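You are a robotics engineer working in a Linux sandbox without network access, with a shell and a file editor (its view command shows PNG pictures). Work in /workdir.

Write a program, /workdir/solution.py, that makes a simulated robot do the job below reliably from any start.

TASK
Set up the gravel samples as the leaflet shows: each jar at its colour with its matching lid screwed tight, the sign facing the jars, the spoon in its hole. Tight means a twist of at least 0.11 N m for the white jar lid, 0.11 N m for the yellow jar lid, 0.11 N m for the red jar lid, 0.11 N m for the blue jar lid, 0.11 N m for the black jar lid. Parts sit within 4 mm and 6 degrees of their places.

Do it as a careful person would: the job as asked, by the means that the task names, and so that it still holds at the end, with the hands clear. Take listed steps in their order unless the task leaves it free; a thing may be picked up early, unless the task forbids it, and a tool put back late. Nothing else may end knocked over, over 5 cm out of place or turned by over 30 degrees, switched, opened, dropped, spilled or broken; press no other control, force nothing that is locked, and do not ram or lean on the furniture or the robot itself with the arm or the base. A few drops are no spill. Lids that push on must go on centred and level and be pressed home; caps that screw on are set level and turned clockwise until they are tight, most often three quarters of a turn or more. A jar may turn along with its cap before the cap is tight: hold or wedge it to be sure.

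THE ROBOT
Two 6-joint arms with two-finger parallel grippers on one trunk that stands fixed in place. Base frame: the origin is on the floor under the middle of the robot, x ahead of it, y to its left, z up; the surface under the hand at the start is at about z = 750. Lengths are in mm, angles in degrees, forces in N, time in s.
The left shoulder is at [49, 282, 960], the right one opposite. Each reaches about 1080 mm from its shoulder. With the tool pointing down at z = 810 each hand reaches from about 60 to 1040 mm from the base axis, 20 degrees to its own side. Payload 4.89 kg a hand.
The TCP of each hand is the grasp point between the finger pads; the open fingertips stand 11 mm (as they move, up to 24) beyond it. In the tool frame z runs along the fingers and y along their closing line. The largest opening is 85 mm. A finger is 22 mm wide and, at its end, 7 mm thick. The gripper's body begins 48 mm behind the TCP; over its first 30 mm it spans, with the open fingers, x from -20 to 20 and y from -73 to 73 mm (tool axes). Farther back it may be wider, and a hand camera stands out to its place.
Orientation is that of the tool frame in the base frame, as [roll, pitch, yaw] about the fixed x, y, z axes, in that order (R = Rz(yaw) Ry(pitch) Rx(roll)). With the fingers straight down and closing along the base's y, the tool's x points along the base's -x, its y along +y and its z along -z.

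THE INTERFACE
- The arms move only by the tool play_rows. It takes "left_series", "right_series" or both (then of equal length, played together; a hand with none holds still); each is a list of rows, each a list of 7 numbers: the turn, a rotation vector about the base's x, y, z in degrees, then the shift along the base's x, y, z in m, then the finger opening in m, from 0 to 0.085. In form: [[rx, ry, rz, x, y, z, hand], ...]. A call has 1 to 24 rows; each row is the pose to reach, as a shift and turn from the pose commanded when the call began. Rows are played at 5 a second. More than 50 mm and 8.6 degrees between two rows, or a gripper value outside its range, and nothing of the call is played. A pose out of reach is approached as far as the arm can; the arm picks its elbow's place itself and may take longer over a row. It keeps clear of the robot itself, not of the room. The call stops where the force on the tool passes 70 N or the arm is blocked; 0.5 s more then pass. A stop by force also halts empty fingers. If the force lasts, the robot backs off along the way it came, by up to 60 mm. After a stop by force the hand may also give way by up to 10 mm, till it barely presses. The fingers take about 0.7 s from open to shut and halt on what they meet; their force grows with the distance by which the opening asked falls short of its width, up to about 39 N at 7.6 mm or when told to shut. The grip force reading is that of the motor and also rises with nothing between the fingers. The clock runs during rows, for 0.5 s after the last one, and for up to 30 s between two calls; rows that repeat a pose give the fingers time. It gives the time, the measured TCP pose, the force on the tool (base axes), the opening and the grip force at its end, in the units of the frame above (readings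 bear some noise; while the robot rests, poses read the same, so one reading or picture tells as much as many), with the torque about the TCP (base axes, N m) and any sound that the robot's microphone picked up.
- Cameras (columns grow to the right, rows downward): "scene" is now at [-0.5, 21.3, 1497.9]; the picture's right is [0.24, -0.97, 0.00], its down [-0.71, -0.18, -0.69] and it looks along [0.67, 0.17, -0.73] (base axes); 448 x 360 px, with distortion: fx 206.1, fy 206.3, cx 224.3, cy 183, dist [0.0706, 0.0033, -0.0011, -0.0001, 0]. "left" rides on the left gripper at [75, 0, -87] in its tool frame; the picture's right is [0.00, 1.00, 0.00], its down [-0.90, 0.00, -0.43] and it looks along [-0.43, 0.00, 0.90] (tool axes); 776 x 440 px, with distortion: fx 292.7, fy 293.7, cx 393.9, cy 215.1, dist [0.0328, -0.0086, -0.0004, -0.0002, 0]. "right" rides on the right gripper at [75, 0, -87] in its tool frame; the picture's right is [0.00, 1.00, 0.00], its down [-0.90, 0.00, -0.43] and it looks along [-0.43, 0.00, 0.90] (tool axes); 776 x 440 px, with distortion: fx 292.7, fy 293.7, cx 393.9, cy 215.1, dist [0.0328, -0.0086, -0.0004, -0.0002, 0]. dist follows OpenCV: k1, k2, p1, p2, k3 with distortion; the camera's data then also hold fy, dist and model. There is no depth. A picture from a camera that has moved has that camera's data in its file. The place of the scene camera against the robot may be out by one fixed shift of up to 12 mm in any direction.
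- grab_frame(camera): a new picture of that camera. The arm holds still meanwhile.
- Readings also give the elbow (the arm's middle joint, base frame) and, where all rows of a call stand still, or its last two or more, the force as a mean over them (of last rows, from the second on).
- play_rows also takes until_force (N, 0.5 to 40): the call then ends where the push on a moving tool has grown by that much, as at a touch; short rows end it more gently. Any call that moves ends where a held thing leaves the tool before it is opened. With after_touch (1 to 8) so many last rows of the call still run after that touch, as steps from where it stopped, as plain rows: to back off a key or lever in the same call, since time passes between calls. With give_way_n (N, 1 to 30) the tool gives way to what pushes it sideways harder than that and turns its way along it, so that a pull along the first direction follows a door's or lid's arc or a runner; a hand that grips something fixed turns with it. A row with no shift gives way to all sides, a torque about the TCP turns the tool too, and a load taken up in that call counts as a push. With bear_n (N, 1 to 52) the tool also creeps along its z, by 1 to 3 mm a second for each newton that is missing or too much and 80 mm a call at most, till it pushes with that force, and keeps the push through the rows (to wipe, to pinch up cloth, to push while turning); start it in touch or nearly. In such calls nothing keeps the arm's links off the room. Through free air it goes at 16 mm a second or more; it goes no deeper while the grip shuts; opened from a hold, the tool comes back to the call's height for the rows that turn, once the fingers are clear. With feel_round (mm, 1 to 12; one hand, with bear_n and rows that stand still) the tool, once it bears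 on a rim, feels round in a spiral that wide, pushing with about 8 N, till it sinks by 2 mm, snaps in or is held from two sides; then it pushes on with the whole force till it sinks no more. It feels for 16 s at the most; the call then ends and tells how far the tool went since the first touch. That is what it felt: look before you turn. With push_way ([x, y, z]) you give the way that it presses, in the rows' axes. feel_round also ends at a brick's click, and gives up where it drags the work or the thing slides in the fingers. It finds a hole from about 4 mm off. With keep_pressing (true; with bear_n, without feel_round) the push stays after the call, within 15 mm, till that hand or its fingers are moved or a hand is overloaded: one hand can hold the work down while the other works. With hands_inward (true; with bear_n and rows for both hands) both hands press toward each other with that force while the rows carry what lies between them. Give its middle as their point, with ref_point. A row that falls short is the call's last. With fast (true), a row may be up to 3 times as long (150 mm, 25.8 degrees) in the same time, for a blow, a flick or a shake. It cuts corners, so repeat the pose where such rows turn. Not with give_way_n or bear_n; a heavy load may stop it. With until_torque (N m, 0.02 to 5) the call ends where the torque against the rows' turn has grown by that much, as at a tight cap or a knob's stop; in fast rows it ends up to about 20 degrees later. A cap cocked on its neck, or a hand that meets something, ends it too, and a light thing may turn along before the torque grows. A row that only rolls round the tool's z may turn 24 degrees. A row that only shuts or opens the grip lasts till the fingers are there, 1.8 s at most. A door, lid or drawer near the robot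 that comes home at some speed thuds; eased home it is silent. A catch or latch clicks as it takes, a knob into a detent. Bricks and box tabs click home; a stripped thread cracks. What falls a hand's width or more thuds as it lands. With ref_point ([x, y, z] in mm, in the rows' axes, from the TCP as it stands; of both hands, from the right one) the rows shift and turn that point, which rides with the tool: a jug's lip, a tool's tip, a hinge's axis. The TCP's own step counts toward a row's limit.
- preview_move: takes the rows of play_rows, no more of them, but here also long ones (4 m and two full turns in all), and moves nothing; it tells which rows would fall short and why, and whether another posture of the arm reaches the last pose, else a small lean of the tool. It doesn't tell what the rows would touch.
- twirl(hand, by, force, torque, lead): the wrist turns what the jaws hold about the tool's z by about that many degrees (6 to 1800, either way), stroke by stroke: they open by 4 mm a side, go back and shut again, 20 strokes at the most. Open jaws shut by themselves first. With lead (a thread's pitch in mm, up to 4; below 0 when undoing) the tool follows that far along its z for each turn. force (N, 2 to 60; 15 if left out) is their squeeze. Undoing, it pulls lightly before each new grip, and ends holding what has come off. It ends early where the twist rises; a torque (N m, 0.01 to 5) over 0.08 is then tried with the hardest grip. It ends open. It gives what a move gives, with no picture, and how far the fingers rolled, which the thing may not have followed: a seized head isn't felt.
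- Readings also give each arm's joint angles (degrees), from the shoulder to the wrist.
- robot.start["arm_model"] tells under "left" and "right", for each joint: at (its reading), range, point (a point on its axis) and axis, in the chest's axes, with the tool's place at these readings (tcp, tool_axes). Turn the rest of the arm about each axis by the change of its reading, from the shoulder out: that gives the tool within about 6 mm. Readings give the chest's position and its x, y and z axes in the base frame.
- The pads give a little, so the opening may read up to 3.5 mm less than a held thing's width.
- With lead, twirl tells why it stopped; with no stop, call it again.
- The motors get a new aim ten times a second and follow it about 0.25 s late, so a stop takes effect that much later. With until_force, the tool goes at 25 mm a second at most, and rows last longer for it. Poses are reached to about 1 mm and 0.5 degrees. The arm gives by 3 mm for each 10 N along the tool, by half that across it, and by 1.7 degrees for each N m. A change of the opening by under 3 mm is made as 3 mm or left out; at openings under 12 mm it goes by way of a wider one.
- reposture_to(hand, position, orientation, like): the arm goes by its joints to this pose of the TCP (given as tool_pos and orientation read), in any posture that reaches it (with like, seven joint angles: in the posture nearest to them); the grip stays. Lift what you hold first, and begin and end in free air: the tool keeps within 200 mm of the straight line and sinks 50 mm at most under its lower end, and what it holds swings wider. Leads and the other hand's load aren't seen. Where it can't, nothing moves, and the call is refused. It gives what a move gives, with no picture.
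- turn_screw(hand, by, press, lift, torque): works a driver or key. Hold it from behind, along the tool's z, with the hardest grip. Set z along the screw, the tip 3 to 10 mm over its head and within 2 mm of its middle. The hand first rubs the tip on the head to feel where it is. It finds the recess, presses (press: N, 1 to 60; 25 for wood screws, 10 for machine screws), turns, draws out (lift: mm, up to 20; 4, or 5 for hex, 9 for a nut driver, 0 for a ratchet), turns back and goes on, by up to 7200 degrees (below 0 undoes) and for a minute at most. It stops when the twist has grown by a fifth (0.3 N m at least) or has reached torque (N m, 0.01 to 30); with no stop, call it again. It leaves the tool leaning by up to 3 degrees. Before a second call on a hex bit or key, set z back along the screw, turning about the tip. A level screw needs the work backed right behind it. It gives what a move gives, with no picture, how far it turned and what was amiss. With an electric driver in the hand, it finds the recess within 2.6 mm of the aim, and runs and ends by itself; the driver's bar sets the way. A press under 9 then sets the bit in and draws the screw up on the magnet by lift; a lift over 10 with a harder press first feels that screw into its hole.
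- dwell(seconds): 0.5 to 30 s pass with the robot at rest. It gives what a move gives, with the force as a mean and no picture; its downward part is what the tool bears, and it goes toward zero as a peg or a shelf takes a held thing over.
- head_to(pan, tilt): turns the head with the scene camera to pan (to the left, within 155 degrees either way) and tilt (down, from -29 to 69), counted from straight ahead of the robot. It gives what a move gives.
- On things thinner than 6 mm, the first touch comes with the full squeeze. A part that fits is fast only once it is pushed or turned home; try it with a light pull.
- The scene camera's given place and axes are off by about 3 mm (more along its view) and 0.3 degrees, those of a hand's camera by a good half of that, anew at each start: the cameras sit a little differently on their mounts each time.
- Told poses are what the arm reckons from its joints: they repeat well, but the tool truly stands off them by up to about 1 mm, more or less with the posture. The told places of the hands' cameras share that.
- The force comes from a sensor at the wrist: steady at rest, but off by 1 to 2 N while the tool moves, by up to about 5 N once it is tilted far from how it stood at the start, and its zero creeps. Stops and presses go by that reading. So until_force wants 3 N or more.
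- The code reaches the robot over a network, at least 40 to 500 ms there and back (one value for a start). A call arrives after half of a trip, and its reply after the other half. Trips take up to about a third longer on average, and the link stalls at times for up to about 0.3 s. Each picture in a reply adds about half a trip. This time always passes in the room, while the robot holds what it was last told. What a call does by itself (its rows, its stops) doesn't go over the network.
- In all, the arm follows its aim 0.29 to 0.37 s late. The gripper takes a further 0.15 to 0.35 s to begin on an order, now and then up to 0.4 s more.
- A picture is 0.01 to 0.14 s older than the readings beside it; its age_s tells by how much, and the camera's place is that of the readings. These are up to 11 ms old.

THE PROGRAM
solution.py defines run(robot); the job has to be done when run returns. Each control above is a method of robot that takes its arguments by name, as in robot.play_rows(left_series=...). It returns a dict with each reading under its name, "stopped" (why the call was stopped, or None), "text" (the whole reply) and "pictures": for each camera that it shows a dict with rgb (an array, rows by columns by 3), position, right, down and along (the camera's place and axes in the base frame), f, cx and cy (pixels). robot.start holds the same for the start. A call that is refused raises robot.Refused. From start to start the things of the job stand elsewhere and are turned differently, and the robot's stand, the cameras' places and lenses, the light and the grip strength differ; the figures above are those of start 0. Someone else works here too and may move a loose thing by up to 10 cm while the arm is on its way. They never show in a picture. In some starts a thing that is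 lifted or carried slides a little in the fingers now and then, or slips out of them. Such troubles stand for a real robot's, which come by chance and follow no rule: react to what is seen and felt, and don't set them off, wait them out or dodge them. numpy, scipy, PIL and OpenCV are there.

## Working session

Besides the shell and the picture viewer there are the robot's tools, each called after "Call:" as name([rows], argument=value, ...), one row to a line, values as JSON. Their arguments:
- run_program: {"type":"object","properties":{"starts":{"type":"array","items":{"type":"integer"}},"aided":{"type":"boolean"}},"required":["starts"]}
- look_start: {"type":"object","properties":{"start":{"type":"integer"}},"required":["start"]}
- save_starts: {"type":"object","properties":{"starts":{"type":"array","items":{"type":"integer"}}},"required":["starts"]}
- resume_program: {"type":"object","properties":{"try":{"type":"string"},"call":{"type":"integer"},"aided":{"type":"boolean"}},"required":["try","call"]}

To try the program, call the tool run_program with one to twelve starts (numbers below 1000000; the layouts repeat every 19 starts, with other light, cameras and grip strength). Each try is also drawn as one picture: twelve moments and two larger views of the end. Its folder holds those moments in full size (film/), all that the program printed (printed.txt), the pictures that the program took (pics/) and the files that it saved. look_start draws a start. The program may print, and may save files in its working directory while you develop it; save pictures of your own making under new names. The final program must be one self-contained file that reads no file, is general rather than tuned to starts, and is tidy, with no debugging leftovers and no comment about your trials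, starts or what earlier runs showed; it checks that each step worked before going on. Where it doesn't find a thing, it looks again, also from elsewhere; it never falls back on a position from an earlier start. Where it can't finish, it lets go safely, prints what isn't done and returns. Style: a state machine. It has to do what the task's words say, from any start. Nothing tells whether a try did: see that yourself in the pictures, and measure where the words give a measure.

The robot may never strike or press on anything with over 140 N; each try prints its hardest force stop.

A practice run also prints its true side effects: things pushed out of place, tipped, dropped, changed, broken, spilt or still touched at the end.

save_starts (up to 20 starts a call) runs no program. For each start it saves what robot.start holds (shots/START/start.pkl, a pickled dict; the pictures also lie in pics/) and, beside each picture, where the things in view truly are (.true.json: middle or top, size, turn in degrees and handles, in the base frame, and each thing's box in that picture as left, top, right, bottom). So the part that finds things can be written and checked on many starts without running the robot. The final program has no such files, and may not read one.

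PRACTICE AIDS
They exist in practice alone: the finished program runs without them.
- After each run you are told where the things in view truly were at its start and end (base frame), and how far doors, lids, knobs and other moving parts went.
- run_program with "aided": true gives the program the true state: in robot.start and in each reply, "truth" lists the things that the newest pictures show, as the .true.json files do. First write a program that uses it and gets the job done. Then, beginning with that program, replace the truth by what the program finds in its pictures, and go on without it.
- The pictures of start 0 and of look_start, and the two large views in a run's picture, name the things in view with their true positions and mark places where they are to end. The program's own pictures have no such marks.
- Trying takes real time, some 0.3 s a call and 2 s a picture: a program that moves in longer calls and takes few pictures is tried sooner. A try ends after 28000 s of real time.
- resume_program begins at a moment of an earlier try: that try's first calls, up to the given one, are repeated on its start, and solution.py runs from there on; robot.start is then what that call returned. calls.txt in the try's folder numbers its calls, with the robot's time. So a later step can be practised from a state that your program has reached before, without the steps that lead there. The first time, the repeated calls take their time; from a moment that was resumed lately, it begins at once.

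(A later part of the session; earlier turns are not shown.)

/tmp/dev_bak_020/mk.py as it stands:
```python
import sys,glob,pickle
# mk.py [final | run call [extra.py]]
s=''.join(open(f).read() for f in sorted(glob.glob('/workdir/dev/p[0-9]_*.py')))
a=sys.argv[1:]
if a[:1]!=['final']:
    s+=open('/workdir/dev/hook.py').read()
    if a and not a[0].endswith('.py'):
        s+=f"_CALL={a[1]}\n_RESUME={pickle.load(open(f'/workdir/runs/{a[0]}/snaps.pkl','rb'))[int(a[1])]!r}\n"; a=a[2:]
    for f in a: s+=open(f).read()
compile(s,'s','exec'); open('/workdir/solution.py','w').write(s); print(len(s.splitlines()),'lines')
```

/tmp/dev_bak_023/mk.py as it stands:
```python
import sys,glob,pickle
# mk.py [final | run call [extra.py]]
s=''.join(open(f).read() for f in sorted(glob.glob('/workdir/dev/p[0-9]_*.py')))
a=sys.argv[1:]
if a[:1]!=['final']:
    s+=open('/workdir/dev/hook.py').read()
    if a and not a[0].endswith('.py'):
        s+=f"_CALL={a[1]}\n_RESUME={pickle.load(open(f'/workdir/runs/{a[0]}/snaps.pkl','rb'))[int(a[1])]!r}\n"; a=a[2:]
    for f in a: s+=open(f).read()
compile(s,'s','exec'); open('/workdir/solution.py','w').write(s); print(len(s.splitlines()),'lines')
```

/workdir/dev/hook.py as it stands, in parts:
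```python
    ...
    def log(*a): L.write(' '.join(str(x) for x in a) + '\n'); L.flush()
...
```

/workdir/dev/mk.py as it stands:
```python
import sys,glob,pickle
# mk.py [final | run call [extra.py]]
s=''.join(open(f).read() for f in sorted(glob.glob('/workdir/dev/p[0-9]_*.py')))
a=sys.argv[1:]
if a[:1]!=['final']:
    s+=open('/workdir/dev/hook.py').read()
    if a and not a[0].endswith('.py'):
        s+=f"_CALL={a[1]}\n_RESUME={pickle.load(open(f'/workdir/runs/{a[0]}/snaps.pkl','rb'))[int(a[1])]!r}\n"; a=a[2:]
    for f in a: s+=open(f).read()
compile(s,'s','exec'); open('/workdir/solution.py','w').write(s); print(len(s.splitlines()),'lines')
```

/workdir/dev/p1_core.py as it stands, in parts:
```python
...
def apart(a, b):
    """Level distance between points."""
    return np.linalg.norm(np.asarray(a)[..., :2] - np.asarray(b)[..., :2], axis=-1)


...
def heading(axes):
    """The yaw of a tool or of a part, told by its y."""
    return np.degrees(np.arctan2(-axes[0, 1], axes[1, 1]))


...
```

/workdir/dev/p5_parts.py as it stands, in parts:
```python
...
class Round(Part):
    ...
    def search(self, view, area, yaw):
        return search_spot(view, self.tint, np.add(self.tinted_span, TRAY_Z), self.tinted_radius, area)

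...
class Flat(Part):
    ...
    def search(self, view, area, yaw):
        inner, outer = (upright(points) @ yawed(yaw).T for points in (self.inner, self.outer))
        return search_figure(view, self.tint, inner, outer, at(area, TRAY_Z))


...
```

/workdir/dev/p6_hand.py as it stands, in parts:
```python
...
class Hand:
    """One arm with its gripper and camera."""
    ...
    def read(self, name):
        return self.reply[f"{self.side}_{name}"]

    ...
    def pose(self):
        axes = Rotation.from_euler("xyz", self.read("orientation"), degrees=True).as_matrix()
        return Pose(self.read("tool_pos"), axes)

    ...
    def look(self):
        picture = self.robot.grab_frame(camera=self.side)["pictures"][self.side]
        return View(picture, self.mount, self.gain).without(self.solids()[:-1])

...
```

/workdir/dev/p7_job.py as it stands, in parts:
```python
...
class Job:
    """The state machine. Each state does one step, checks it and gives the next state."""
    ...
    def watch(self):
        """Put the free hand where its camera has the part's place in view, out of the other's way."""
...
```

```bash
cd /workdir && cat > dev/strokes.py <<'EOF'
import sys,re,numpy as np
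def w(a): return (a+180)%360-180
for r in sys.argv[1:]:
    out=[];yaw=None;cur=None
    for l in open(r+'/log.txt'):
        if l.startswith('== screw'): out.append('|')
        m=re.search(r"> \[(.*?)\] \[(.*?)\] F \[(.*?)\] M \[(.*?)\] w ([-\d.]+)",l)
        if not m: continue
        p,o,F=[np.array(m[i].split(),float) for i in (1,2,3)]; M=eval(m[4])
        b=re.search(r"'bear_n': ([\d.]+), 'until_torque",l)
        if b and float(b[1])>15:
            out.append('%s:%d° F%d m%.2f w%d%s'%(b[1],(yaw-o[2]+20)%360-20,F[2],M[2],float(m[5]),'T' if 'torque grew' in l else '!!' if 'passed its limit' in l else ''))
        yaw=o[2]
    print(r[-7:],' '.join(out).replace('m0.','m.').replace('30:254° ','').replace('30:255° ',''))
EOF
python3 dev/strokes.py runs/022*
```

```text
start26 | F28 m.02 w22 48:33° F6 m-0.03 w22T | F27 m-0.01 w22 48:25° F4 m-0.02 w21T | F28 m.00 w22 48:28° F5 m-0.03 w20T | F29 m.01 w22 48:30° F4 m-0.05 w20T | F29 m.01 w20 48:26° F5 m-0.04 w18T
start27 | F29 m.02 w19 48:28° F5 m-0.01 w18T | F30 m.07 w19 48:34° F4 m.00 w18T | F29 m.05 w22 48:36° F6 m-0.01 w18T | F29 m.05 w19 48:32° F5 m.01 w18T | F27 m.03 w20 48:33° F5 m-0.01 w19T
start28 | F29 m.04 w20 48:28° F7 m-0.02 w20T | F29 m.04 w20 48:27° F9 m-0.04 w18T | F29 m.05 w20 48:33° F5 m-0.02 w28T | F29 m.05 w22 48:34° F8 m.02 w22T | F28 m-0.01 w21 48:23° F9 m-0.03 w26T
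start29 | F29 m.06 w22 48:31° F4 m-0.02 w20T | F28 m.03 w22 48:32° F3 m-0.02 w31T | F28 m.03 w19 48:30° F4 m-0.01 w18T | F29 m.05 w22 48:32° F5 m-0.02 w21T | F30 m.01 w20 48:22° F4 m-0.04 w18T
start30 | F30 m.03 w22 48:29° F5 m-0.01 w18T | F29 m-0.03 w18 48:24° F5 m.01 w17T | F29 m.05 w19 48:25° F3 m.03 w17T | F29 m.06 w19 48:26° F4 m.02 w18T | F28 m.08 w20 48:29° F4 m.03 w20T
start31 | F29 m.04 w22 48:23° F4 m.00 w19T | F28 m.03 w20 48:31° F5 m.01 w19T | F27 m.03 w20 48:27° F6 m-0.02 w19T | F28 m.04 w19 48:28° F5 m.00 w19T | F28 m.03 w22 48:30° F6 m.01 w16T
start32 | F28 m-0.03 w21 48:26° F8 m.00 w22T | F31 m.06 w20 48:30° F6 m.02 w20T | F29 m.05 w19 48:26° F3 m.03 w17T | F28 m.02 w20 48:29° F4 m-0.01 w18T | F28 m.02 w21 48:30° F7 m.02 w17T
start33 | F26 m.01 w20 48:33° F5 m-0.03 w19T | F28 m.03 w21 48:29° F7 m-0.01 w17T | F29 m.03 w20 48:32° F6 m.01 w19T | F29 m.02 w20 48:30° F3 m-0.01 w25T | F28 m.03 w20 48:26° F7 m-0.03 w18T
start34 | F30 m.01 w21 48:25° F2 m-0.01 w18T | F29 m.02 w20 48:23° F4 m.01 w18T | F29 m.03 w19 48:25° F3 m-0.02 w17T | F29 m.02 w20 48:26° F3 m-0.02 w18T | F28 m-0.01 w20 48:20° F5 m.01 w22T
start35 | F30 m.03 w20 48:37° F4 m-0.01 w87T | F31 m.03 w20 48:41° F5 m-0.02 w87T | F29 m.02 w21 48:30° F5 m-0.05 w18T | F30 m.02 w19 48:27° F5 m-0.01 w18T | F26 m.01 w28 48:24° F5 m-0.02 w18T
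start36 | F29 m.04 w20 48:27° F4 m.00 w18T | F27 m.03 w20 48:28° F5 m.00 w19T | F27 m.05 w21 48:1° F4 m.01 w25!! 40:34° F0 m.00 w13!! 48:2° F4 m-0.03 w18T | F27 m.03 w20 48:29° F5 m-0.02 w18T | F30 m.05 w20 48:26° F4 m-0.01 w18T
start37 | F29 m.04 w22 48:29° F3 m-0.02 w19T | F29 m.03 w19 48:30° F6 m.00 w18T | F28 m.03 w20 48:24° F5 m-0.01 w19T | F29 m.04 w19 48:29° F4 m-0.01 w19T | F33 m.01 w19 48:23° F4 m.00 w19T
```

```bash
cd /workdir && ls dev; ls runs | tr '\n' ' '; grep -l bear_n dev/*.py; python3 dev/strokes.py runs/020* runs/021* | sed -E 's/ F[0-9]+ m[-0-9.]+//g'; for s in 26 27 28 29 30 31 32 33 34 35 36 37; do echo -n "$s:$(grep -A1 '== insert sign' runs/022_start$s/log.txt | grep -oE ' w [0-9.]+ [0-9.]+' | head -1) "; done
```

```text
arm0.py
base.py
cal.pkl
e1.py
e2.py
e3.py
e4.py
e5.py
ed.py
ends.py
hook.py
lg.sh
ln.sh
mk.py
ol.py
old
p1_core.py
p2_view.py
p3_stand.py
p4_things.py
p5_parts.py
p6_hand.py
p7_job.py
pr.sh
reach.py
show.py
strokes.py
t1.py
t2.py
t20.py
t21.py
t22.py
t23.py
t24.py
t25.py
t26.py
t3.py
t4.py
t5.py
vis0.py
x1.py
x2.py
x3.py
x4.py
x_sign.py
002_start1 003_start0 004_start0 005_start0 006_start0 007_start0 008_start0 009_start1 009_start11 009_start12 009_start3 009_start4 009_start8 010_start0 010_start3 011_start0 012_start0 013_start0 013_start4 014_start0 015_start0 016_start0 017_start1 017_start2 017_start3 017_start5 017_start6 017_start7 018_start1 019_start10 019_start11 019_start12 019_start13 019_start5 019_start7 019_start8 019_start9 020_start14 020_start15 020_start16 020_start17 020_start18 020_start19 020_start20 020_start21 020_start22 020_start23 020_start24 020_start25 021_start15 022_start26 022_start27 022_start28 022_start29 022_start30 022_start31 022_start32 022_start33 022_start34 022_start35 022_start36 022_start37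 023_start26 023_start29 023_start30 023_start31 023_start33 023_start35 024_start28 024_start29 024_start30 024_start35 dev/e3.py
dev/e4.py
dev/p6_hand.py
dev/strokes.py
dev/x2.py
dev/x3.py
dev/x4.py
start14 | 35:256° w19T 50:0° w18T | 35:255° w19T 50:0° w17T | 35:256° w19T 50:0° w19T | 35:260° w16T 50:0° w15T | 35:258° w17T 50:1° w16T
start15 | 35:273° w22T 50:-13° w16T | 35:256° w20T 50:-1° w26T | 35:259° w30T 50:0° w30T | 35:252° w21T 50:0° w21T | 35:255° w20T 50:-1° w20T
start16 | 35:259° w22T 50:0° w22T | 35:258° w22T 50:0° w16T | 35:255° w22T 50:0° w13T | 35:262° w22T 50:0° w15T | 35:257° w22T 50:0° w16T
start17 | 35:256° w19T 50:0° w19T | 35:256° w19T 50:-1° w19T | 35:256° w22T 50:0° w17T | 35:257° w22T 50:0° w11T | 35:264° w20T 50:0° w12T
start18 | 35:260° w19T 50:0° w19T | 35:266° w19T 50:0° w18T | 35:259° w19T 50:0° w19T | 35:260° w19T 50:0° w19T | 35:258° w20T 50:0° w12T
start19 | 35:256° w17T 50:0° w18T | 35:271° w21T 50:1° w17T | 35:255° w18T 50:0° w21T | 35:257° w21T 50:0° w17T | 35:258° w20T 50:-1° w17T
start20 | 35:257° w18T 50:0° w18T | 35:256° w18T 50:0° w17T | 35:257° w18T 50:0° w17T | 35:255° w19T 50:0° w19T | 35:254° w18T 50:0° w18T
start21 | 35:256° w17T 50:0° w18T | 35:255° w18T 50:1° w19T | 35:257° w18T 50:0° w18T | 35:256° w18T 50:0° w18T | 35:272° w18!! 50:1° w31T
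start22 | 35:255° w21T 50:0° w21T | 35:251° w22T 50:0° w21T | 35:251° w22T 50:1° w21T | 35:257° w21T 50:0° w21T | 35:255° w21T 50:0° w21T
start23 | 35:254° w21T 50:0° w22T | 35:260° w22T 50:0° w23T | 35:259° w22T 50:0° w22T | 35:257° w21T 50:1° w21T | 35:259° w22T 50:0° w22T
start24 | 35:261° w26T 50:0° w18T | 35:263° w26T 50:0° w17T | 35:263° w12T 50:0° w17T | 35:261° w22T 50:-1° w30T | 35:265° w25T 50:0° w31T
start25 | 35:261° w21T 50:0° w22T | 35:252° w19T 50:1° w18T | 35:256° w19T 50:0° w20T | 35:258° w21T 50:0° w22T | 35:260° w19T 50:0° w19T
start15 | w22 48:25° w22T
26: w 2.7 34.4 27: w 2.9 36.3 28: w 2.8 18.1 29: w 2.9 33.4 30: w 2.7 27.3 31: w 2.7 26.6 32: w 2.8 26.2 33: w 2.8 17.8 34: w 2.8 23.5 35: w 2.8 19.0 36: w 2.8 32.5 37: w 2.9 27.2 
```

```bash
cd /workdir && for f in e3 e4 x2 x3 x4; do echo "--- $f"; grep -vE '^\s*$' dev/$f.py | cut -c1-170 | head -32; done; for r in 014 015 016; do echo "--- $r"; head -c 1500 runs/${r}_start0/printed.txt; done
```

```text
--- e3
def run(robot):
    b = Bot(robot); h = 'right'; b.grip[h] = 30
    def rows(rs, tag, **kw):
        b.last = robot.play_rows(right_series=[[0, 0, a, 0, 0, z/1000, g/1000] for a, z, g in rs], **kw); b.say(tag, h)
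    for k in range(11):
        F = 10 if k < 5 else 25
        rows([(-20,0,30),(-40,0,30),(-60,0,30),(-80,0,30)], f'turn{k}', bear_n=F, until_torque=0.3)
        TT(b, 'red')
        if b.last['stopped']: break
        u = 0.35*F; z = u + 843 - b.pose(h)[0][2]
        rows([(0,u,30),(0,u,49),(20,u,49),(40,u,49),(60,u,49),(80,u,49),(80,z,49),(80,z,30)], 'back')
    print(b.last['stopped'])
    for k in range(4):
        rows([(-4,0,30),(-8,0,30)], f'more{k}', bear_n=25); TT(b, 'red')
--- e4
def run(robot):
    b = Bot(robot); h = 'right'
    b.move(h, grip=55, hold=2); b.rel(h, [0,0,110])
    T = TT(b, 'stand', 'sign', 'spoon', 'red')
    st = T['wooden sample stand']; S = lambda x,y,z: np.r_[(np.array(st['centre']) + Rz(st['yaw']) @ [x,y,0])[:2], z]
    b.move(h, [640,-60,960], tool(0), grip=41, hold=1); b.say('r', h)
    b.move('left', [600,330,1000], tool(-90, 30))
    b.look('left', [630,-60,1010], 260, -90, 78, 'hand0')
    b.move(h, R=tool(90), hold=1); b.say('r', h); b.snap('left', 'hand1')
    b.move(h, [640,-250,1000], tool(90))
    b.move('left', [650,250,1000], tool(-50, 50))
    b.look('left', [661,44,800], 170, -20, 52, 'jarside0')
    b.rel('left', [0,0,80])
    b.look('left', [605,258,790], 150, -20, 58, 'jarside1', off=0)
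    b.move('left', [560,330,1000], tool(-30, 30))
    sg = T['gravel sign']['centre']
    b.move(h, [sg[0], sg[1], 930], tool(90, 20), grip=30, hold=1); b.snap(h, 'sg0')
    b.move(h, [747, sg[1], 868], tool(90, 20), step=15, hold=1); b.say('at sign', h); b.snap(h, 'sg1')
    b.move(h, grip=0, hold=2); b.say('grip', h); TT(b, 'sign')
    b.rel(h, [0,0,90], step=20, hold=1); b.say('lift', h); b.snap(h, 'sg2')
    b.move(h, S(0,32,958), tool(st['yaw']+180, 20), hold=1)
    b.move(h, S(0,32,897), tool(st['yaw']+180, 20), hold=1); b.say('over', h); b.snap(h, 'sg3'); b.snap('left', 'sg3l'); TT(b, 'sign')
    b.move(h, S(0,32,865), tool(st['yaw']+180, 20), step=3, until_force=5); b.say('in', h); TT(b, 'sign')
    if b.pose(h)[0][2] > 880:
        b.move(h, hold=3, bear_n=8, feel_round=4, push_way=[0,0,-1]); b.say('feel', h); print(b.last['stopped']); TT(b, 'sign', 'stand')
    b.move(h, grip=25, hold=2); b.rel(h, [0,0,70]); TT(b, 'sign', 'stand')
    sp = T['green sample spoon']['centre']
    b.move(h, [sp[0], sp[1], 940], tool(90, 20), grip=40)
    b.move(h, [sp[0], sp[1], 900], tool(90, 20), hold=1); b.snap(h, 'sp0')
    b.move(h, [sp[0], sp[1], 843], tool(90, 20), step=15, hold=1); b.say('at spoon', h); b.snap(h, 'sp1')
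    b.move(h, grip=0, hold=2); b.say('grip', h); TT(b, 'spoon', cam=h)
    b.rel(h, [0,0,90], step=20, hold=1); b.say('lift', h); b.snap(h, 'sp2'); TT(b, 'spoon', cam=h)
--- x2
def _FIRST(j, log):
    h=j.hands['right']; w=j.hands['left']; part=j.part; O=np.zeros(3)
    def tr(tag):
        t={x['name']:x for x in j.robot.grab_frame(camera='left')['truth']}; a,b,s=t['white gravel jar'],t['white jar lid'],t['wooden sample stand']
        print(tag,'jar',a['yaw'],a.get('tilt',0),'rel',wrap(b['yaw']-a['yaw']),b['centre'],s['centre'][:2],s['yaw'],'z',h.pose.point[2],round(heading(h.pose.axes)),h.read
    start=Pose(at(part.aim, TIGHT_Z + 29), tool(j.stand[2] + 180+40))
    if abs(h.roll(start)-40)>90: start=Pose(start.point,tool(j.stand[2]+40))
    h.travel(start.shifted(25 * UP), over=CARRY_Z + 40, opening=54.0); h.settle(start.point); h.move(h.pose.at_height(start.point[2]),step=4.); h.grip(30.)
    turns = np.outer(np.linspace(0.25, 1, 4), 80 * UP); tr('start')
    def back():
        lift = GIVE * max(h.read("force")[2], 0.0) * UP; again = lift + (TIGHT_Z + 22 - h.pose.point[2]) * UP
        b=turns*wrap(heading(start.axes)-heading(h.pose.axes))/80
        h.play([(O, lift, 30), (O, lift, 49.0), *((t, lift, 49.0) for t in b),(b[-1], again, 49.0), (b[-1], again, 30)])
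    for k in range(6):
        h.play([(-t, O, 30) for t in turns], bear_n=7, until_torque=0.25); tr(k); back()
    d=yawed(j.stand[2])@Y; pivot=at(part.aim,WELL_Z+10); ax=np.cross(UP,d)
    for k,al in enumerate((5,7,8,9)):
        p=h.pose.point
        rows=[(a*ax, turn(a*ax)@(p-pivot)+pivot-p, 30) for a in (al/3,2*al/3,al,al)]
        h.play(rows); tr(f'tilt {al}')
        z=h.pose.axes[:,2]
        for q in range(2):
            h.play([(z*a,O,30) for a in np.linspace(8,40,5)], bear_n=6, until_torque=0.3); tr(' turn')
        h.play([(-r[0],-r[1],30) for r in rows]); back()
    return lambda: None
--- x3
def _FIRST(j, log):
    h=j.hands['right']; w=j.hands['left']; part=j.part; O=np.zeros(3)
    def tr(tag):
        t={x['name']:x for x in j.robot.grab_frame(camera='left')['truth']}; a,b,s=t['white gravel jar'],t['white jar lid'],t['wooden sample stand']
        print(tag,'jar',a['yaw'],a.get('tilt',0),'rel',wrap(b['yaw']-a['yaw']),b['centre'],'z',h.pose.point,round(heading(h.pose.axes)),h.read('force'),h.read('moment')[2
    G=22.
    start=Pose(at(part.aim, 868), tool(0)); start=Pose(start.point,tool(h.bearing(start)[0]+140))
    h.travel(start, over=CARRY_Z + 40, opening=G); h.settle(start.point); h.move(h.pose.at_height(850),step=2.,until_force=4); tr('touch')
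    for k in range(2):
        h.play([(-a*UP, O, G) for a in np.linspace(20,240,12)], bear_n=15, until_torque=0.25); tr(k)
        lift=(GIVE*h.read('force')[2]+4)*UP
        h.play([(O,lift,G),*((a*UP,lift,G) for a in np.linspace(20,240,12))]); h.settle(start.point);h.move(h.pose.at_height(848),step=2.,until_force=4); tr('touch')
    for f in (15,15,20,25,30,35,40,45,45):
        h.play([(O,O,G)]*2+[(-a*UP, O, G) for a in np.linspace(6,30,5)], bear_n=f, until_torque=0.4); tr(f)
    return lambda: None
--- x4
def _FIRST(j, log):
    part, hand = j.part, j.hand; O=np.zeros(3)
    part.in_hand=Pose(part.nominal_hold(0).point+[0,1.7,0],part.nominal_hold(0).axes)
    put = j.plan_put(part.in_hand); put = put.shifted(part.aim - put @ part.in_hand.point)
    for off in ([0,0,0],[2,0,0],[0,-2.5,0],[-3,1,0],[2,3,0]):
        hand.move(put.shifted(25*UP+off),step=10.); hand.settle(part.aim+off,part.in_hand.point)
        hand.move(hand.pose.shifted(-31*UP),step=2.,until_force=4); d=hand.pose@part.in_hand.point-part.aim; print(off,d,end=' ')
        if d[2]>10:
            t=hand.reply['time']; hand.play([(O,O,hand.opening)]*3,bear_n=8,feel_round=5); print(hand.pose@part.in_hand.point-part.aim,round(hand.reply['time']-t),hand.re
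            hand.unload()
        t={x['name']:x for x in j.robot.grab_frame(camera='right')['truth']}; a=t['black gravel jar'];print(a['centre'],a.get('tilt'),t['wooden sample stand']['centre'])
        hand.move(hand.pose.at_height(put.point[2]+25),step=10.)
    return lambda: None
--- 014
start jar -86.0 0 rel 99.0 [658.0, 175.0, 829.0] [671.0, 80.0] -87.0 z 847.2 133 [1.2, 0.5, 0.7] [-0.01, 0.1, 0.01] False
0 jar -90.0 0 rel 22.0 [658.0, 175.0, 829.0] [670.0, 80.0] -87.0 z 846.5 53 [0.6, 0.0, 5.3] [-0.07, 0.21, 0.05] False
1 jar -93.0 1 rel -55.0 [658.0, 175.0, 828.0] [670.0, 80.0] -87.0 z 837.0 53 [1.9, 0.7, 7.3] [0.04, 0.12, 0.03] False
2 jar -99.0 1 rel -129.0 [658.0, 175.0, 827.0] [670.0, 80.0] -87.0 z 837.6 53 [1.6, -0.3, 6.9] [-0.02, 0.14, 0.02] False
3 jar -101.0 0 rel 153.0 [658.0, 175.0, 827.0] [670.0, 80.0] -87.0 z 837.4 53 [1.8, 0.0, 6.8] [-0.04, 0.11, 0.04] False
4 jar -102.0 0 rel 74.0 [658.0, 175.0, 826.0] [670.0, 80.0] -87.0 z 837.8 53 [1.6, -0.1, 6.5] [-0.04, 0.13, 0.04] False
5 jar -110.0 0 rel 2.0 [658.0, 175.0, 825.0] [670.0, 80.0] -87.0 z 838.1 53 [1.1, 0.4, 6.5] [-0.07, 0.03, 0.01] False
tilt 5 jar -110.0 5 rel 2.0 [664.0, 175.0, 827.0] [670.0, 80.0] -87.0 z 838.8 133 [0.9, 0.6, 2.3] [0.13, -0.07, -0.01] False
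 turn jar -110.0 5 rel -38.0 [664.0, 175.0, 826.0] [670.0, 80.0] -87.0 z 838.3 93 [1.7, 1.0, 4.7] [0.0, -0.11, 0.04] False
 turn jar -128.0 4 rel -60.0 [662.0, 175.0, 826.0] [670.0, 80.0] -87.0 z 837.9 53 [1.1, 1.4, 5.2] [0.1, -0.01, 0.03] False
tilt 7 jar -128.0 6 rel -60.0 [664.0, 176.0, 826.0] [670.0, 80.0] -87.0 z 839.8 133 [1.4, -1.2, 3.7] [0.06, 0.08, 0.0] False
 turn jar -168.0 6 rel -60.0 [664.0, 177.0, 826.0] [670.0, 80.0] -87.0 z 839.6 93 [0.4, 1.0, 5.3] [0.18, 0.04, 0.03] False
 turn jar 152.0 5 rel -60.0 [664.0, 177.0, 8--- 015
touch jar -86.0 0 rel 99.0 [659.0, 175.0, 829.0] z [658.6 175.8 860.5] 176 [-0.1, 0.0, 1.0] 0.01 22.4 True
0 jar -89.0 0 rel -138.0 [659.0, 176.0, 827.0] z [658.6 175.5 858. ] -64 [0.5, -0.6, 15.0] 0.06 22.8 False
touch jar -88.0 0 rel -138.0 [659.0, 176.0, 827.0] z [657.6 175.8 858.5] 176 [0.4, -0.1, 0.7] 0.02 22.4 True
1 jar -90.0 0 rel -15.0 [659.0, 176.0, 825.0] z [659.2 175.4 856.1] -64 [0.6, -0.6, 13.5] 0.05 22.4 False
touch jar -49.0 0 rel 121.0 [659.0, 177.0, 826.0] z [658.2 175.5 857.7] 176 [0.7, 0.3, 1.6] 0.03 22.8 True
15 jar -50.0 0 rel 92.0 [660.0, 177.0, 826.0] z [658.8 176.8 856.7] 146 [-1.7, -0.8, 14.4] 0.02 22.4 False
15 jar -50.0 0 rel 62.0 [660.0, 177.0, 826.0] z [658.5 177.2 856.5] 116 [-1.7, 0.3, 14.1] 0.03 22.4 False
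20 jar -50.0 0 rel 32.0 [660.0, 177.0, 826.0] z [658.8 177.9 856.2] 86 [-2.1, 1.1, 19.2] 0.03 22.8 False
25 jar -50.0 0 rel 2.0 [661.0, 177.0, 825.0] z [658.8 178.8 856.2] 56 [-1.9, 1.7, 25.8] 0.02 19.6 False
30 jar -51.0 0 rel -27.0 [661.0, 177.0, 825.0] z [659.8 179.5 856. ] 26 [0.4, 2.0, 29.7] 0.03 19.6 False
35 jar -51.0 0 rel -57.0 [660.0, 177.0, 825.0] z [660.5 178.9 855.7] -4 [1.7, 2.2, 34.1] 0.05 19.6 False
40 jar -56.0 0 rel -81.0 [660.0, 176.0, 824.0] z [661.5 178.3 855.5] -34 [2.2, -0.9, 40.7] 0.15 19.6 False
45 jar -86.0 0 rel -81.0 [659.0, 177.0, 824.0] z [661.4 178.2 855.4] -64 [-0.2, -2.0, 46.1] 0.16 19.6 False
45 jar -104.0 0 rel -81.0 [660.0, 177.0, 824.0] z [661.3 177.6 855. ] -94 [-1.2, -2.5, 44.1] 0.29 19.6 False
t 400.6 --- 016
All parts are in place.
t 719.7 calls 377 cpu 12
```

```bash
cd /workdir && cat > dev/x_tip.py <<'EOF'

TIP_OPENING = 0.0
def choose(self):
    self.part = next((p for p in self.parts if p.colour in ('white', 'yellow') and not p.done), None)
    if self.part is None: return self.finish
    self.watch()
    return self.check if self.part.placed else self.locate
Job.choose = choose
_tw = Hand.twist
def twist(h, angle, count, press, torque):
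    def tr(tag):
        h.other.look(); c = min(('white', 'yellow'), key=lambda c: apart(_T[f'{c} gravel jar']['centre'], h.pose.point)); a, b = _T[f'{c} gravel jar'], _T[f'{c} jar lid']
        _log('   TW', tag, 'hand', round(heading(h.pose.axes)), 'lid', b['yaw'], 'jar', a['yaw'], 'F', h.read('force')[2], 'M', h.read('moment')[2], 'w', h.read('grip_width'), 'z', h.pose.point[2])
    if press == 15: tr('pre')
    r = _tw(h, angle, count, press, torque)
    if press > 15: tr(f'{press}{"T" if r else ""}')
    if press == 48 and r:
        for f in (40, 48): _tw(h, 25., 8, f, 2.0); tr(f'+{f}')
    return r
Hand.twist = twist
EOF
python3 dev/mk.py dev/x_tip.py
```

```text
1554 lines
```

Call:
run_program(starts=[15,24,28,35,36], aided=true)

```text
start 15: the program ran to its end; ended at 351 s after 162 calls; force stops 0; side effects: none; picture: runs/025_start15/film.png
truly, at the start (base frame, mm): wooden sample stand middle [754.0, 26.0, 764.0], turned 2.0 degrees; white gravel jar middle [777.0, 203.0, 789.0], turned -98.0 degrees; yellow gravel jar middle [672.0, 354.0, 789.0], turned -98.0 degrees; red gravel jar middle [724.0, 279.0, 789.0], turned -98.0 degrees; blue gravel jar middle [654.0, 219.0, 789.0], turned -98.0 degrees; black gravel jar middle [795.0, 338.0, 789.0], turned -98.0 degrees; gravel sign middle [785.0, -185.0, 816.0], turned -93.0 degrees; green sample spoon middle [772.0, -286.0, 806.0], turned -93.0 degrees; white jar lid middle [634.0, -196.0, 761.0], turned -93.0 degrees; yellow jar lid middle [630.0, -264.0, 761.0], turned -93.0 degrees; red jar lid middle [700.0, -235.0, 761.0], turned -93.0 degrees; blue jar lid middle [705.0, -160.0, 761.0], turned -93.0 degrees; black jar lid middle [639.0, -128.0, 761.0], turned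 -93.0 degrees; lid tray middle [702.0, -200.0, 760.0], turned -93.0 degrees; tare key middle [894.0, -365.0, 777.0], slid to -0.0 (shut 0.0, open 2.0); jar tray middle [724.0, 279.0, 756.0], turned -98.0 degrees
truly, at the end (base frame, mm): wooden sample stand middle [621.0, 50.0, 764.0], turned -96.0 degrees; white gravel jar middle [624.0, 148.0, 793.0], turned -102.0 degrees; yellow gravel jar middle [619.0, 100.0, 793.0], turned -102.0 degrees; red gravel jar middle [724.0, 279.0, 789.0], turned -98.0 degrees; blue gravel jar middle [654.0, 219.0, 789.0], turned -98.0 degrees; black gravel jar middle [795.0, 338.0, 789.0], turned -98.0 degrees; gravel sign middle [785.0, -185.0, 816.0], turned -93.0 degrees; green sample spoon middle [772.0, -286.0, 806.0], turned -93.0 degrees; white jar lid middle [624.0, 148.0, 825.0], turned 178.0 degrees; yellow jar lid middle [619.0, 100.0, 825.0], turned 158.0 degrees; red jar lid middle [700.0, -235.0, 761.0], turned -93.0 degrees; blue jar lid middle [705.0, -160.0, 761.0], turned -93.0 degrees; black jar lid middle [639.0, -128.0, 761.0], turned -93.0 degrees; jar tray middle [724.0, 279.0, 756.0], turned -98.0 degrees; lid tray middle [702.0, -200.0, 760.0], turned -93.0 degrees; twisted tape scrap middle [865.0, 518.0, 753.0], turned -112.0 degrees
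truly, parts that move: tare key slides from 0 (shut) to 2 (open) mm: -0 at the start, -0 to -0 on the way, -0 at the end; on/off key slides from 0 (shut) to 2 (open) mm: -0 at the start, -0 to -0 on the way, -0 at the end; tape roll turns from 0 (shut) to 360 (open) degrees: 0 at the start, 0 to 0 on the way, 0 at the end
Not done: black jar, blue jar, red jar, red lid, blue lid, black lid, sign, spoon
t 350.8 calls 162 cpu 43

start 24: the program ran to its end; ended at 358 s after 154 calls; force stops 0; side effects: none; picture: runs/025_start24/film.png
truly, at the start (base frame, mm): wooden sample stand middle [782.0, -16.0, 764.0], turned 153.0 degrees; white gravel jar middle [815.0, 192.0, 789.0], turned -90.0 degrees; yellow gravel jar middle [692.0, 329.0, 789.0], turned -90.0 degrees; red gravel jar middle [753.0, 261.0, 789.0], turned -90.0 degrees; blue gravel jar middle [691.0, 193.0, 789.0], turned -90.0 degrees; black gravel jar middle [816.0, 328.0, 789.0], turned -90.0 degrees; gravel sign middle [846.0, -267.0, 816.0], turned -90.0 degrees; green sample spoon middle [839.0, -369.0, 806.0], turned -90.0 degrees; white jar lid middle [696.0, -286.0, 761.0], turned -90.0 degrees; yellow jar lid middle [696.0, -354.0, 761.0], turned -90.0 degrees; red jar lid middle [764.0, -321.0, 761.0], turned -90.0 degrees; blue jar lid middle [765.0, -246.0, 761.0], turned -90.0 degrees; black jar lid middle [697.0, -218.0, 761.0], turned -90.0 degrees; lid tray middle [764.0, -286.0, 760.0], turned -90.0 degrees; jar tray middle [753.0, 261.0, 756.0], turned -90.0 degrees
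truly, at the end (base frame, mm): wooden sample stand middle [673.0, -37.0, 764.0], turned -91.0 degrees; white gravel jar middle [668.0, 60.0, 793.0], turned -106.0 degrees; yellow gravel jar middle [668.0, 12.0, 793.0], turned -99.0 degrees; red gravel jar middle [754.0, 261.0, 789.0], turned -90.0 degrees; blue gravel jar middle [691.0, 193.0, 789.0], turned -90.0 degrees; black gravel jar middle [816.0, 328.0, 789.0], turned -90.0 degrees; gravel sign middle [846.0, -267.0, 816.0], turned -90.0 degrees; green sample spoon middle [839.0, -369.0, 806.0], turned -90.0 degrees; white jar lid middle [668.0, 60.0, 825.0], turned 175.0 degrees; yellow jar lid middle [668.0, 12.0, 825.0], turned -179.0 degrees; red jar lid middle [764.0, -321.0, 761.0], turned -90.0 degrees; blue jar lid middle [765.0, -246.0, 761.0], turned -90.0 degrees; black jar lid middle [697.0, -218.0, 761.0], turned -90.0 degrees; lid tray middle [764.0, -286.0, 760.0], turned -90.0 degrees; jar tray middle [754.0, 261.0, 756.0], turned -90.0 degrees
truly, parts that move: on/off key slides from 0 (shut) to 2 (open) mm: -0 at the start, -0 to -0 on the way, -0 at the end; tare key slides from 0 (shut) to 2 (open) mm: -0 at the start, -0 to -0 on the way, -0 at the end; tape roll turns from 0 (shut) to 360 (open) degrees: 0 at the start, 0 to 0 on the way, 0 at the end
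Not done: black jar, blue jar, red jar, red lid, blue lid, black lid, sign, spoon
t 357.9 calls 154 cpu 31

start 28: the program ran to its end; ended at 444 s after 192 calls; force stops 0; side effects: none; picture: runs/025_start28/film.png
truly, at the start (base frame, mm): wooden sample stand middle [874.0, 100.0, 764.0], turned -133.0 degrees; white gravel jar middle [929.0, 305.0, 789.0], turned -85.0 degrees; yellow gravel jar middle [794.0, 430.0, 789.0], turned -85.0 degrees; red gravel jar middle [861.0, 368.0, 789.0], turned -85.0 degrees; blue gravel jar middle [805.0, 295.0, 789.0], turned -85.0 degrees; black gravel jar middle [917.0, 441.0, 789.0], turned -85.0 degrees; gravel sign middle [901.0, -150.0, 816.0], turned -90.0 degrees; green sample spoon middle [895.0, -252.0, 806.0], turned -90.0 degrees; white jar lid middle [752.0, -170.0, 761.0], turned -90.0 degrees; yellow jar lid middle [752.0, -238.0, 761.0], turned -90.0 degrees; red jar lid middle [820.0, -205.0, 761.0], turned -90.0 degrees; blue jar lid middle [820.0, -130.0, 761.0], turned -90.0 degrees; black jar lid middle [752.0, -102.0, 761.0], turned -90.0 degrees; jar tray middle [861.0, 368.0, 756.0], turned -85.0 degrees; lid tray middle [820.0, -170.0, 760.0], turned -90.0 degrees
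truly, at the end (base frame, mm): wooden sample stand middle [718.0, 80.0, 764.0], turned -90.0 degrees; white gravel jar middle [712.0, 177.0, 793.0], turned -93.0 degrees; yellow gravel jar middle [712.0, 129.0, 793.0], turned -102.0 degrees; red gravel jar middle [861.0, 368.0, 789.0], turned -85.0 degrees; blue gravel jar middle [805.0, 295.0, 789.0], turned -85.0 degrees; black gravel jar middle [917.0, 441.0, 789.0], turned -85.0 degrees; gravel sign middle [901.0, -150.0, 816.0], turned -90.0 degrees; green sample spoon middle [895.0, -252.0, 806.0], turned -90.0 degrees; white jar lid middle [712.0, 177.0, 825.0], turned -178.0 degrees; yellow jar lid middle [712.0, 129.0, 825.0], turned -178.0 degrees; red jar lid middle [820.0, -205.0, 761.0], turned -90.0 degrees; blue jar lid middle [820.0, -130.0, 761.0], turned -90.0 degrees; black jar lid middle [752.0, -102.0, 761.0], turned -90.0 degrees; jar tray middle [861.0, 368.0, 756.0], turned -85.0 degrees
truly, parts that move: on/off key slides from 0 (shut) to 2 (open) mm: -0 at the start, -0 to -0 on the way, -0 at the end; tare key slides from 0 (shut) to 2 (open) mm: -0 at the start, -0 to -0 on the way, -0 at the end; tape roll turns from 0 (shut) to 360 (open) degrees: 0 at the start, 0 to 0 on the way, 0 at the end
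arrange (stand): it has moved
arrange (stand): it has moved
Not done: black jar, blue jar, red jar, red lid, blue lid, black lid, sign, spoon
t 443.9 calls 192 cpu 83

start 35: the program ran to its end; ended at 339 s after 157 calls; force stops 0; side effects: none; picture: runs/025_start35/film.png
truly, at the start (base frame, mm): wooden sample stand middle [785.0, 71.0, 764.0], turned 91.0 degrees; white gravel jar middle [771.0, 260.0, 789.0], turned -88.0 degrees; yellow gravel jar middle [643.0, 392.0, 789.0], turned -88.0 degrees; red gravel jar middle [707.0, 326.0, 789.0], turned -88.0 degrees; blue gravel jar middle [647.0, 256.0, 789.0], turned -88.0 degrees; black gravel jar middle [767.0, 396.0, 789.0], turned -88.0 degrees; gravel sign middle [736.0, -213.0, 816.0], turned -90.0 degrees; green sample spoon middle [730.0, -315.0, 806.0], turned -90.0 degrees; white jar lid middle [586.0, -233.0, 761.0], turned -90.0 degrees; yellow jar lid middle [586.0, -301.0, 761.0], turned -90.0 degrees; red jar lid middle [654.0, -268.0, 761.0], turned -90.0 degrees; blue jar lid middle [654.0, -193.0, 761.0], turned -90.0 degrees; black jar lid middle [586.0, -165.0, 761.0], turned -90.0 degrees; lid tray middle [654.0, -233.0, 760.0], turned -90.0 degrees; jar tray middle [707.0, 326.0, 756.0], turned -88.0 degrees; tare key middle [844.0, -365.0, 777.0], slid to -0.0 (shut 0.0, open 2.0)
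truly, at the end (base frame, mm): wooden sample stand middle [566.0, 20.0, 764.0], turned -91.0 degrees; white gravel jar middle [561.0, 118.0, 793.0], turned -103.0 degrees; yellow gravel jar middle [561.0, 70.0, 793.0], turned -102.0 degrees; red gravel jar middle [707.0, 326.0, 789.0], turned -88.0 degrees; blue gravel jar middle [647.0, 256.0, 789.0], turned -88.0 degrees; black gravel jar middle [767.0, 396.0, 789.0], turned -88.0 degrees; gravel sign middle [736.0, -213.0, 816.0], turned -90.0 degrees; green sample spoon middle [730.0, -315.0, 806.0], turned -90.0 degrees; white jar lid middle [561.0, 118.0, 825.0], turned 177.0 degrees; yellow jar lid middle [561.0, 70.0, 825.0], turned 158.0 degrees; red jar lid middle [654.0, -268.0, 761.0], turned -90.0 degrees; blue jar lid middle [654.0, -193.0, 761.0], turned -90.0 degrees; black jar lid middle [586.0, -165.0, 761.0], turned -90.0 degrees; jar tray middle [707.0, 326.0, 756.0], turned -88.0 degrees; lid tray middle [654.0, -233.0, 760.0], turned -90.0 degrees; tare key middle [844.0, -365.0, 777.0], slid to -0.0 (shut 0.0, open 2.0)
truly, parts that move: tare key slides from 0 (shut) to 2 (open) mm: -0 at the start, -0 to -0 on the way, -0 at the end; on/off key slides from 0 (shut) to 2 (open) mm: -0 at the start, -0 to -0 on the way, -0 at the end
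Not done: black jar, blue jar, red jar, red lid, blue lid, black lid, sign, spoon
t 338.9 calls 157 cpu 40

start 36: the program ran to its end; ended at 329 s after 161 calls; force stops 0; side effects: none; picture: runs/025_start36/film.png
truly, at the start (base frame, mm): wooden sample stand middle [758.0, -57.0, 764.0], turned 143.0 degrees; white gravel jar middle [780.0, 145.0, 789.0], turned -95.0 degrees; yellow gravel jar middle [667.0, 291.0, 789.0], turned -95.0 degrees; red gravel jar middle [724.0, 218.0, 789.0], turned -95.0 degrees; blue gravel jar middle [656.0, 155.0, 789.0], turned -95.0 degrees; black gravel jar middle [791.0, 281.0, 789.0], turned -95.0 degrees; gravel sign middle [782.0, -321.0, 816.0], turned -89.0 degrees; green sample spoon middle [778.0, -423.0, 806.0], turned -89.0 degrees; white jar lid middle [633.0, -343.0, 761.0], turned -89.0 degrees; yellow jar lid middle [634.0, -411.0, 761.0], turned -89.0 degrees; red jar lid middle [702.0, -377.0, 761.0], turned -89.0 degrees; blue jar lid middle [701.0, -302.0, 761.0], turned -89.0 degrees; black jar lid middle [632.0, -275.0, 761.0], turned -89.0 degrees; lid tray middle [701.0, -342.0, 760.0], turned -89.0 degrees; jar tray middle [724.0, 218.0, 756.0], turned -95.0 degrees; tare key middle [894.0, -465.0, 777.0], slid to -0.0 (shut 0.0, open 2.0)
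truly, at the end (base frame, mm): wooden sample stand middle [624.0, -91.0, 764.0], turned -90.0 degrees; white gravel jar middle [619.0, 6.0, 793.0], turned -97.0 degrees; yellow gravel jar middle [618.0, -42.0, 793.0], turned -101.0 degrees; red gravel jar middle [724.0, 218.0, 789.0], turned -95.0 degrees; blue gravel jar middle [656.0, 155.0, 789.0], turned -95.0 degrees; black gravel jar middle [791.0, 281.0, 789.0], turned -95.0 degrees; gravel sign middle [782.0, -321.0, 816.0], turned -89.0 degrees; green sample spoon middle [778.0, -423.0, 806.0], turned -89.0 degrees; white jar lid middle [619.0, 6.0, 825.0], turned -176.0 degrees; yellow jar lid middle [618.0, -42.0, 825.0], turned 179.0 degrees; red jar lid middle [702.0, -377.0, 761.0], turned -89.0 degrees; blue jar lid middle [701.0, -302.0, 761.0], turned -89.0 degrees; black jar lid middle [632.0, -275.0, 761.0], turned -89.0 degrees; lid tray middle [701.0, -342.0, 760.0], turned -89.0 degrees; jar tray middle [724.0, 218.0, 756.0], turned -95.0 degrees; twisted tape scrap middle [865.0, 418.0, 753.0], turned -112.0 degrees
truly, parts that move: tare key slides from 0 (shut) to 2 (open) mm: -0 at the start, -0 to -0 on the way, -0 at the end; on/off key slides from 0 (shut) to 2 (open) mm: -0 at the start, -0 to -0 on the way, -0 at the end
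Not done: black jar, blue jar, red jar, red lid, blue lid, black lid, sign, spoon
t 329.2 calls 161 cpu 33
```

```bash
cd /workdir && for s in 15 24 28 35 36; do echo "$s:"; grep " TW " runs/025_start$s/log.txt | sed -E 's/ +TW //; s/\.0 / /g' | head -10; done
```

```text
15:
pre hand -169 lid 5 jar -95 F 0.9 M 0.01 w 0 z 859.6
30 hand -64 lid -145 jar -98 F 29.3 M 0.03 w 0 z 854.7
48T hand -91 lid -172 jar -96 F 4.4 M 0 w 0 z 854.6
+40 hand -115 lid -179 jar -98 F 39.8 M 0.22 w 0 z 854.2
+48 hand -140 lid 178 jar -101 F 47.7 M 0.21 w 0 z 853.7
pre hand -172 lid -15 jar -95 F 1.2 M 0.03 w 0 z 859.4
30 hand -67 lid -165 jar -97 F 30.2 M 0.03 w 0 z 854.5
48T hand -92 lid 170 jar -96 F 4.3 M -0.01 w 0 z 854.8
+40 hand -116 lid 162 jar -98 F 40.4 M 0.18 w 0 z 854.4
+48 hand -141 lid 159 jar -101 F 49.2 M 0.18 w 0 z 854.0
24:
pre hand -177 lid 10 jar -91 F 1.3 M 0.02 w 0 z 860.0
30 hand -72 lid -140 jar -99 F 28.9 M 0.04 w 0 z 855.1
48T hand -104 lid -172 jar -98 F 5.8 M -0.02 w 0 z 855.4
+40 hand -128 lid 178 jar -103 F 39 M 0.19 w 0 z 855.0
+48 hand -147 lid 176 jar -105 F 48.1 M 0.19 w 0 z 854.6
pre hand 180 lid 10 jar -90 F 1.3 M 0 w 0 z 860.0
30 hand -75 lid -140 jar -94 F 27 M 0.03 w 0 z 855.3
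48T hand -104 lid -168 jar -94 F 4.8 M -0.03 w 0 z 855.6
+40 hand -128 lid -176 jar -96 F 40.7 M 0.22 w 0 z 854.9
+48 hand -150 lid -179 jar -99 F 47.5 M 0.14 w 0 z 854.6
28:
pre hand -172 lid 10 jar -85 F 1.6 M 0.01 w 0 z 859.7
30 hand -66 lid -139 jar -86 F 30.1 M 0.04 w 0 z 854.9
48T hand -92 lid -164 jar -87 F 6 M -0.02 w 0 z 855.2
+40 hand -116 lid -175 jar -91 F 38.7 M 0.17 w 0 z 854.5
+48 hand -141 lid -177 jar -93 F 49.2 M 0.18 w 0 z 854.2
pre hand -174 lid 10 jar -94 F 2.8 M 0 w 0 z 859.5
30 hand -69 lid -139 jar -94 F 29.7 M 0.05 w 0 z 854.8
48T hand -103 lid -171 jar -95 F 6 M -0.02 w 0 z 854.8
+40 hand -127 lid -177 jar -101 F 40.7 M 0.2 w 0 z 854.3
+48 hand -144 lid -178 jar -102 F 47.6 M 0.18 w 0 z 854.1
35:
pre hand -168 lid 10 jar -90 F 0.9 M 0.01 w 0 z 859.5
30 hand -63 lid -140 jar -97 F 28.1 M 0.04 w 0 z 854.9
48T hand -100 lid -176 jar -97 F 5.2 M -0.02 w 0 z 855.0
+40 hand -124 lid 180 jar -100 F 39.4 M 0.16 w 0 z 854.5
+48 hand -138 lid 177 jar -102 F 49.4 M 0.24 w 0 z 854.2
pre hand -171 lid -11 jar -90 F 1 M 0.01 w 0 z 859.8
30 hand -66 lid -160 jar -96 F 28.5 M 0.03 w 0 z 854.8
48T hand -100 lid 166 jar -96 F 4 M -0.02 w 0 z 855.1
+40 hand -125 lid 161 jar -99 F 40 M 0.15 w 0 z 854.3
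+48 hand -141 lid 158 jar -102 F 47 M 0.16 w 0 z 854.2
36:
pre hand -179 lid 10 jar -90 F 0.4 M 0.02 w 0 z 859.5
30 hand -74 lid -139 jar -91 F 29.6 M 0.06 w 0 z 854.6
48T hand -101 lid -167 jar -92 F 4.7 M -0.01 w 0 z 855.1
+40 hand -126 lid -173 jar -93 F 39.4 M 0.25 w 0 z 854.4
+48 hand -149 lid -176 jar -96 F 47.6 M 0.17 w 0 z 853.9
pre hand 178 lid 10 jar -90 F 0.7 M 0.02 w 0 z 859.6
30 hand -78 lid -140 jar -93 F 28.8 M 0.04 w 0 z 854.9
48T hand -106 lid -169 jar -93 F 5 M -0.01 w 0 z 854.9
+40 hand -130 lid -178 jar -97 F 39.2 M 0.22 w 0 z 854.6
+48 hand -153 lid 179 jar -100 F 47.3 M 0.16 w 0 z 854.1
```

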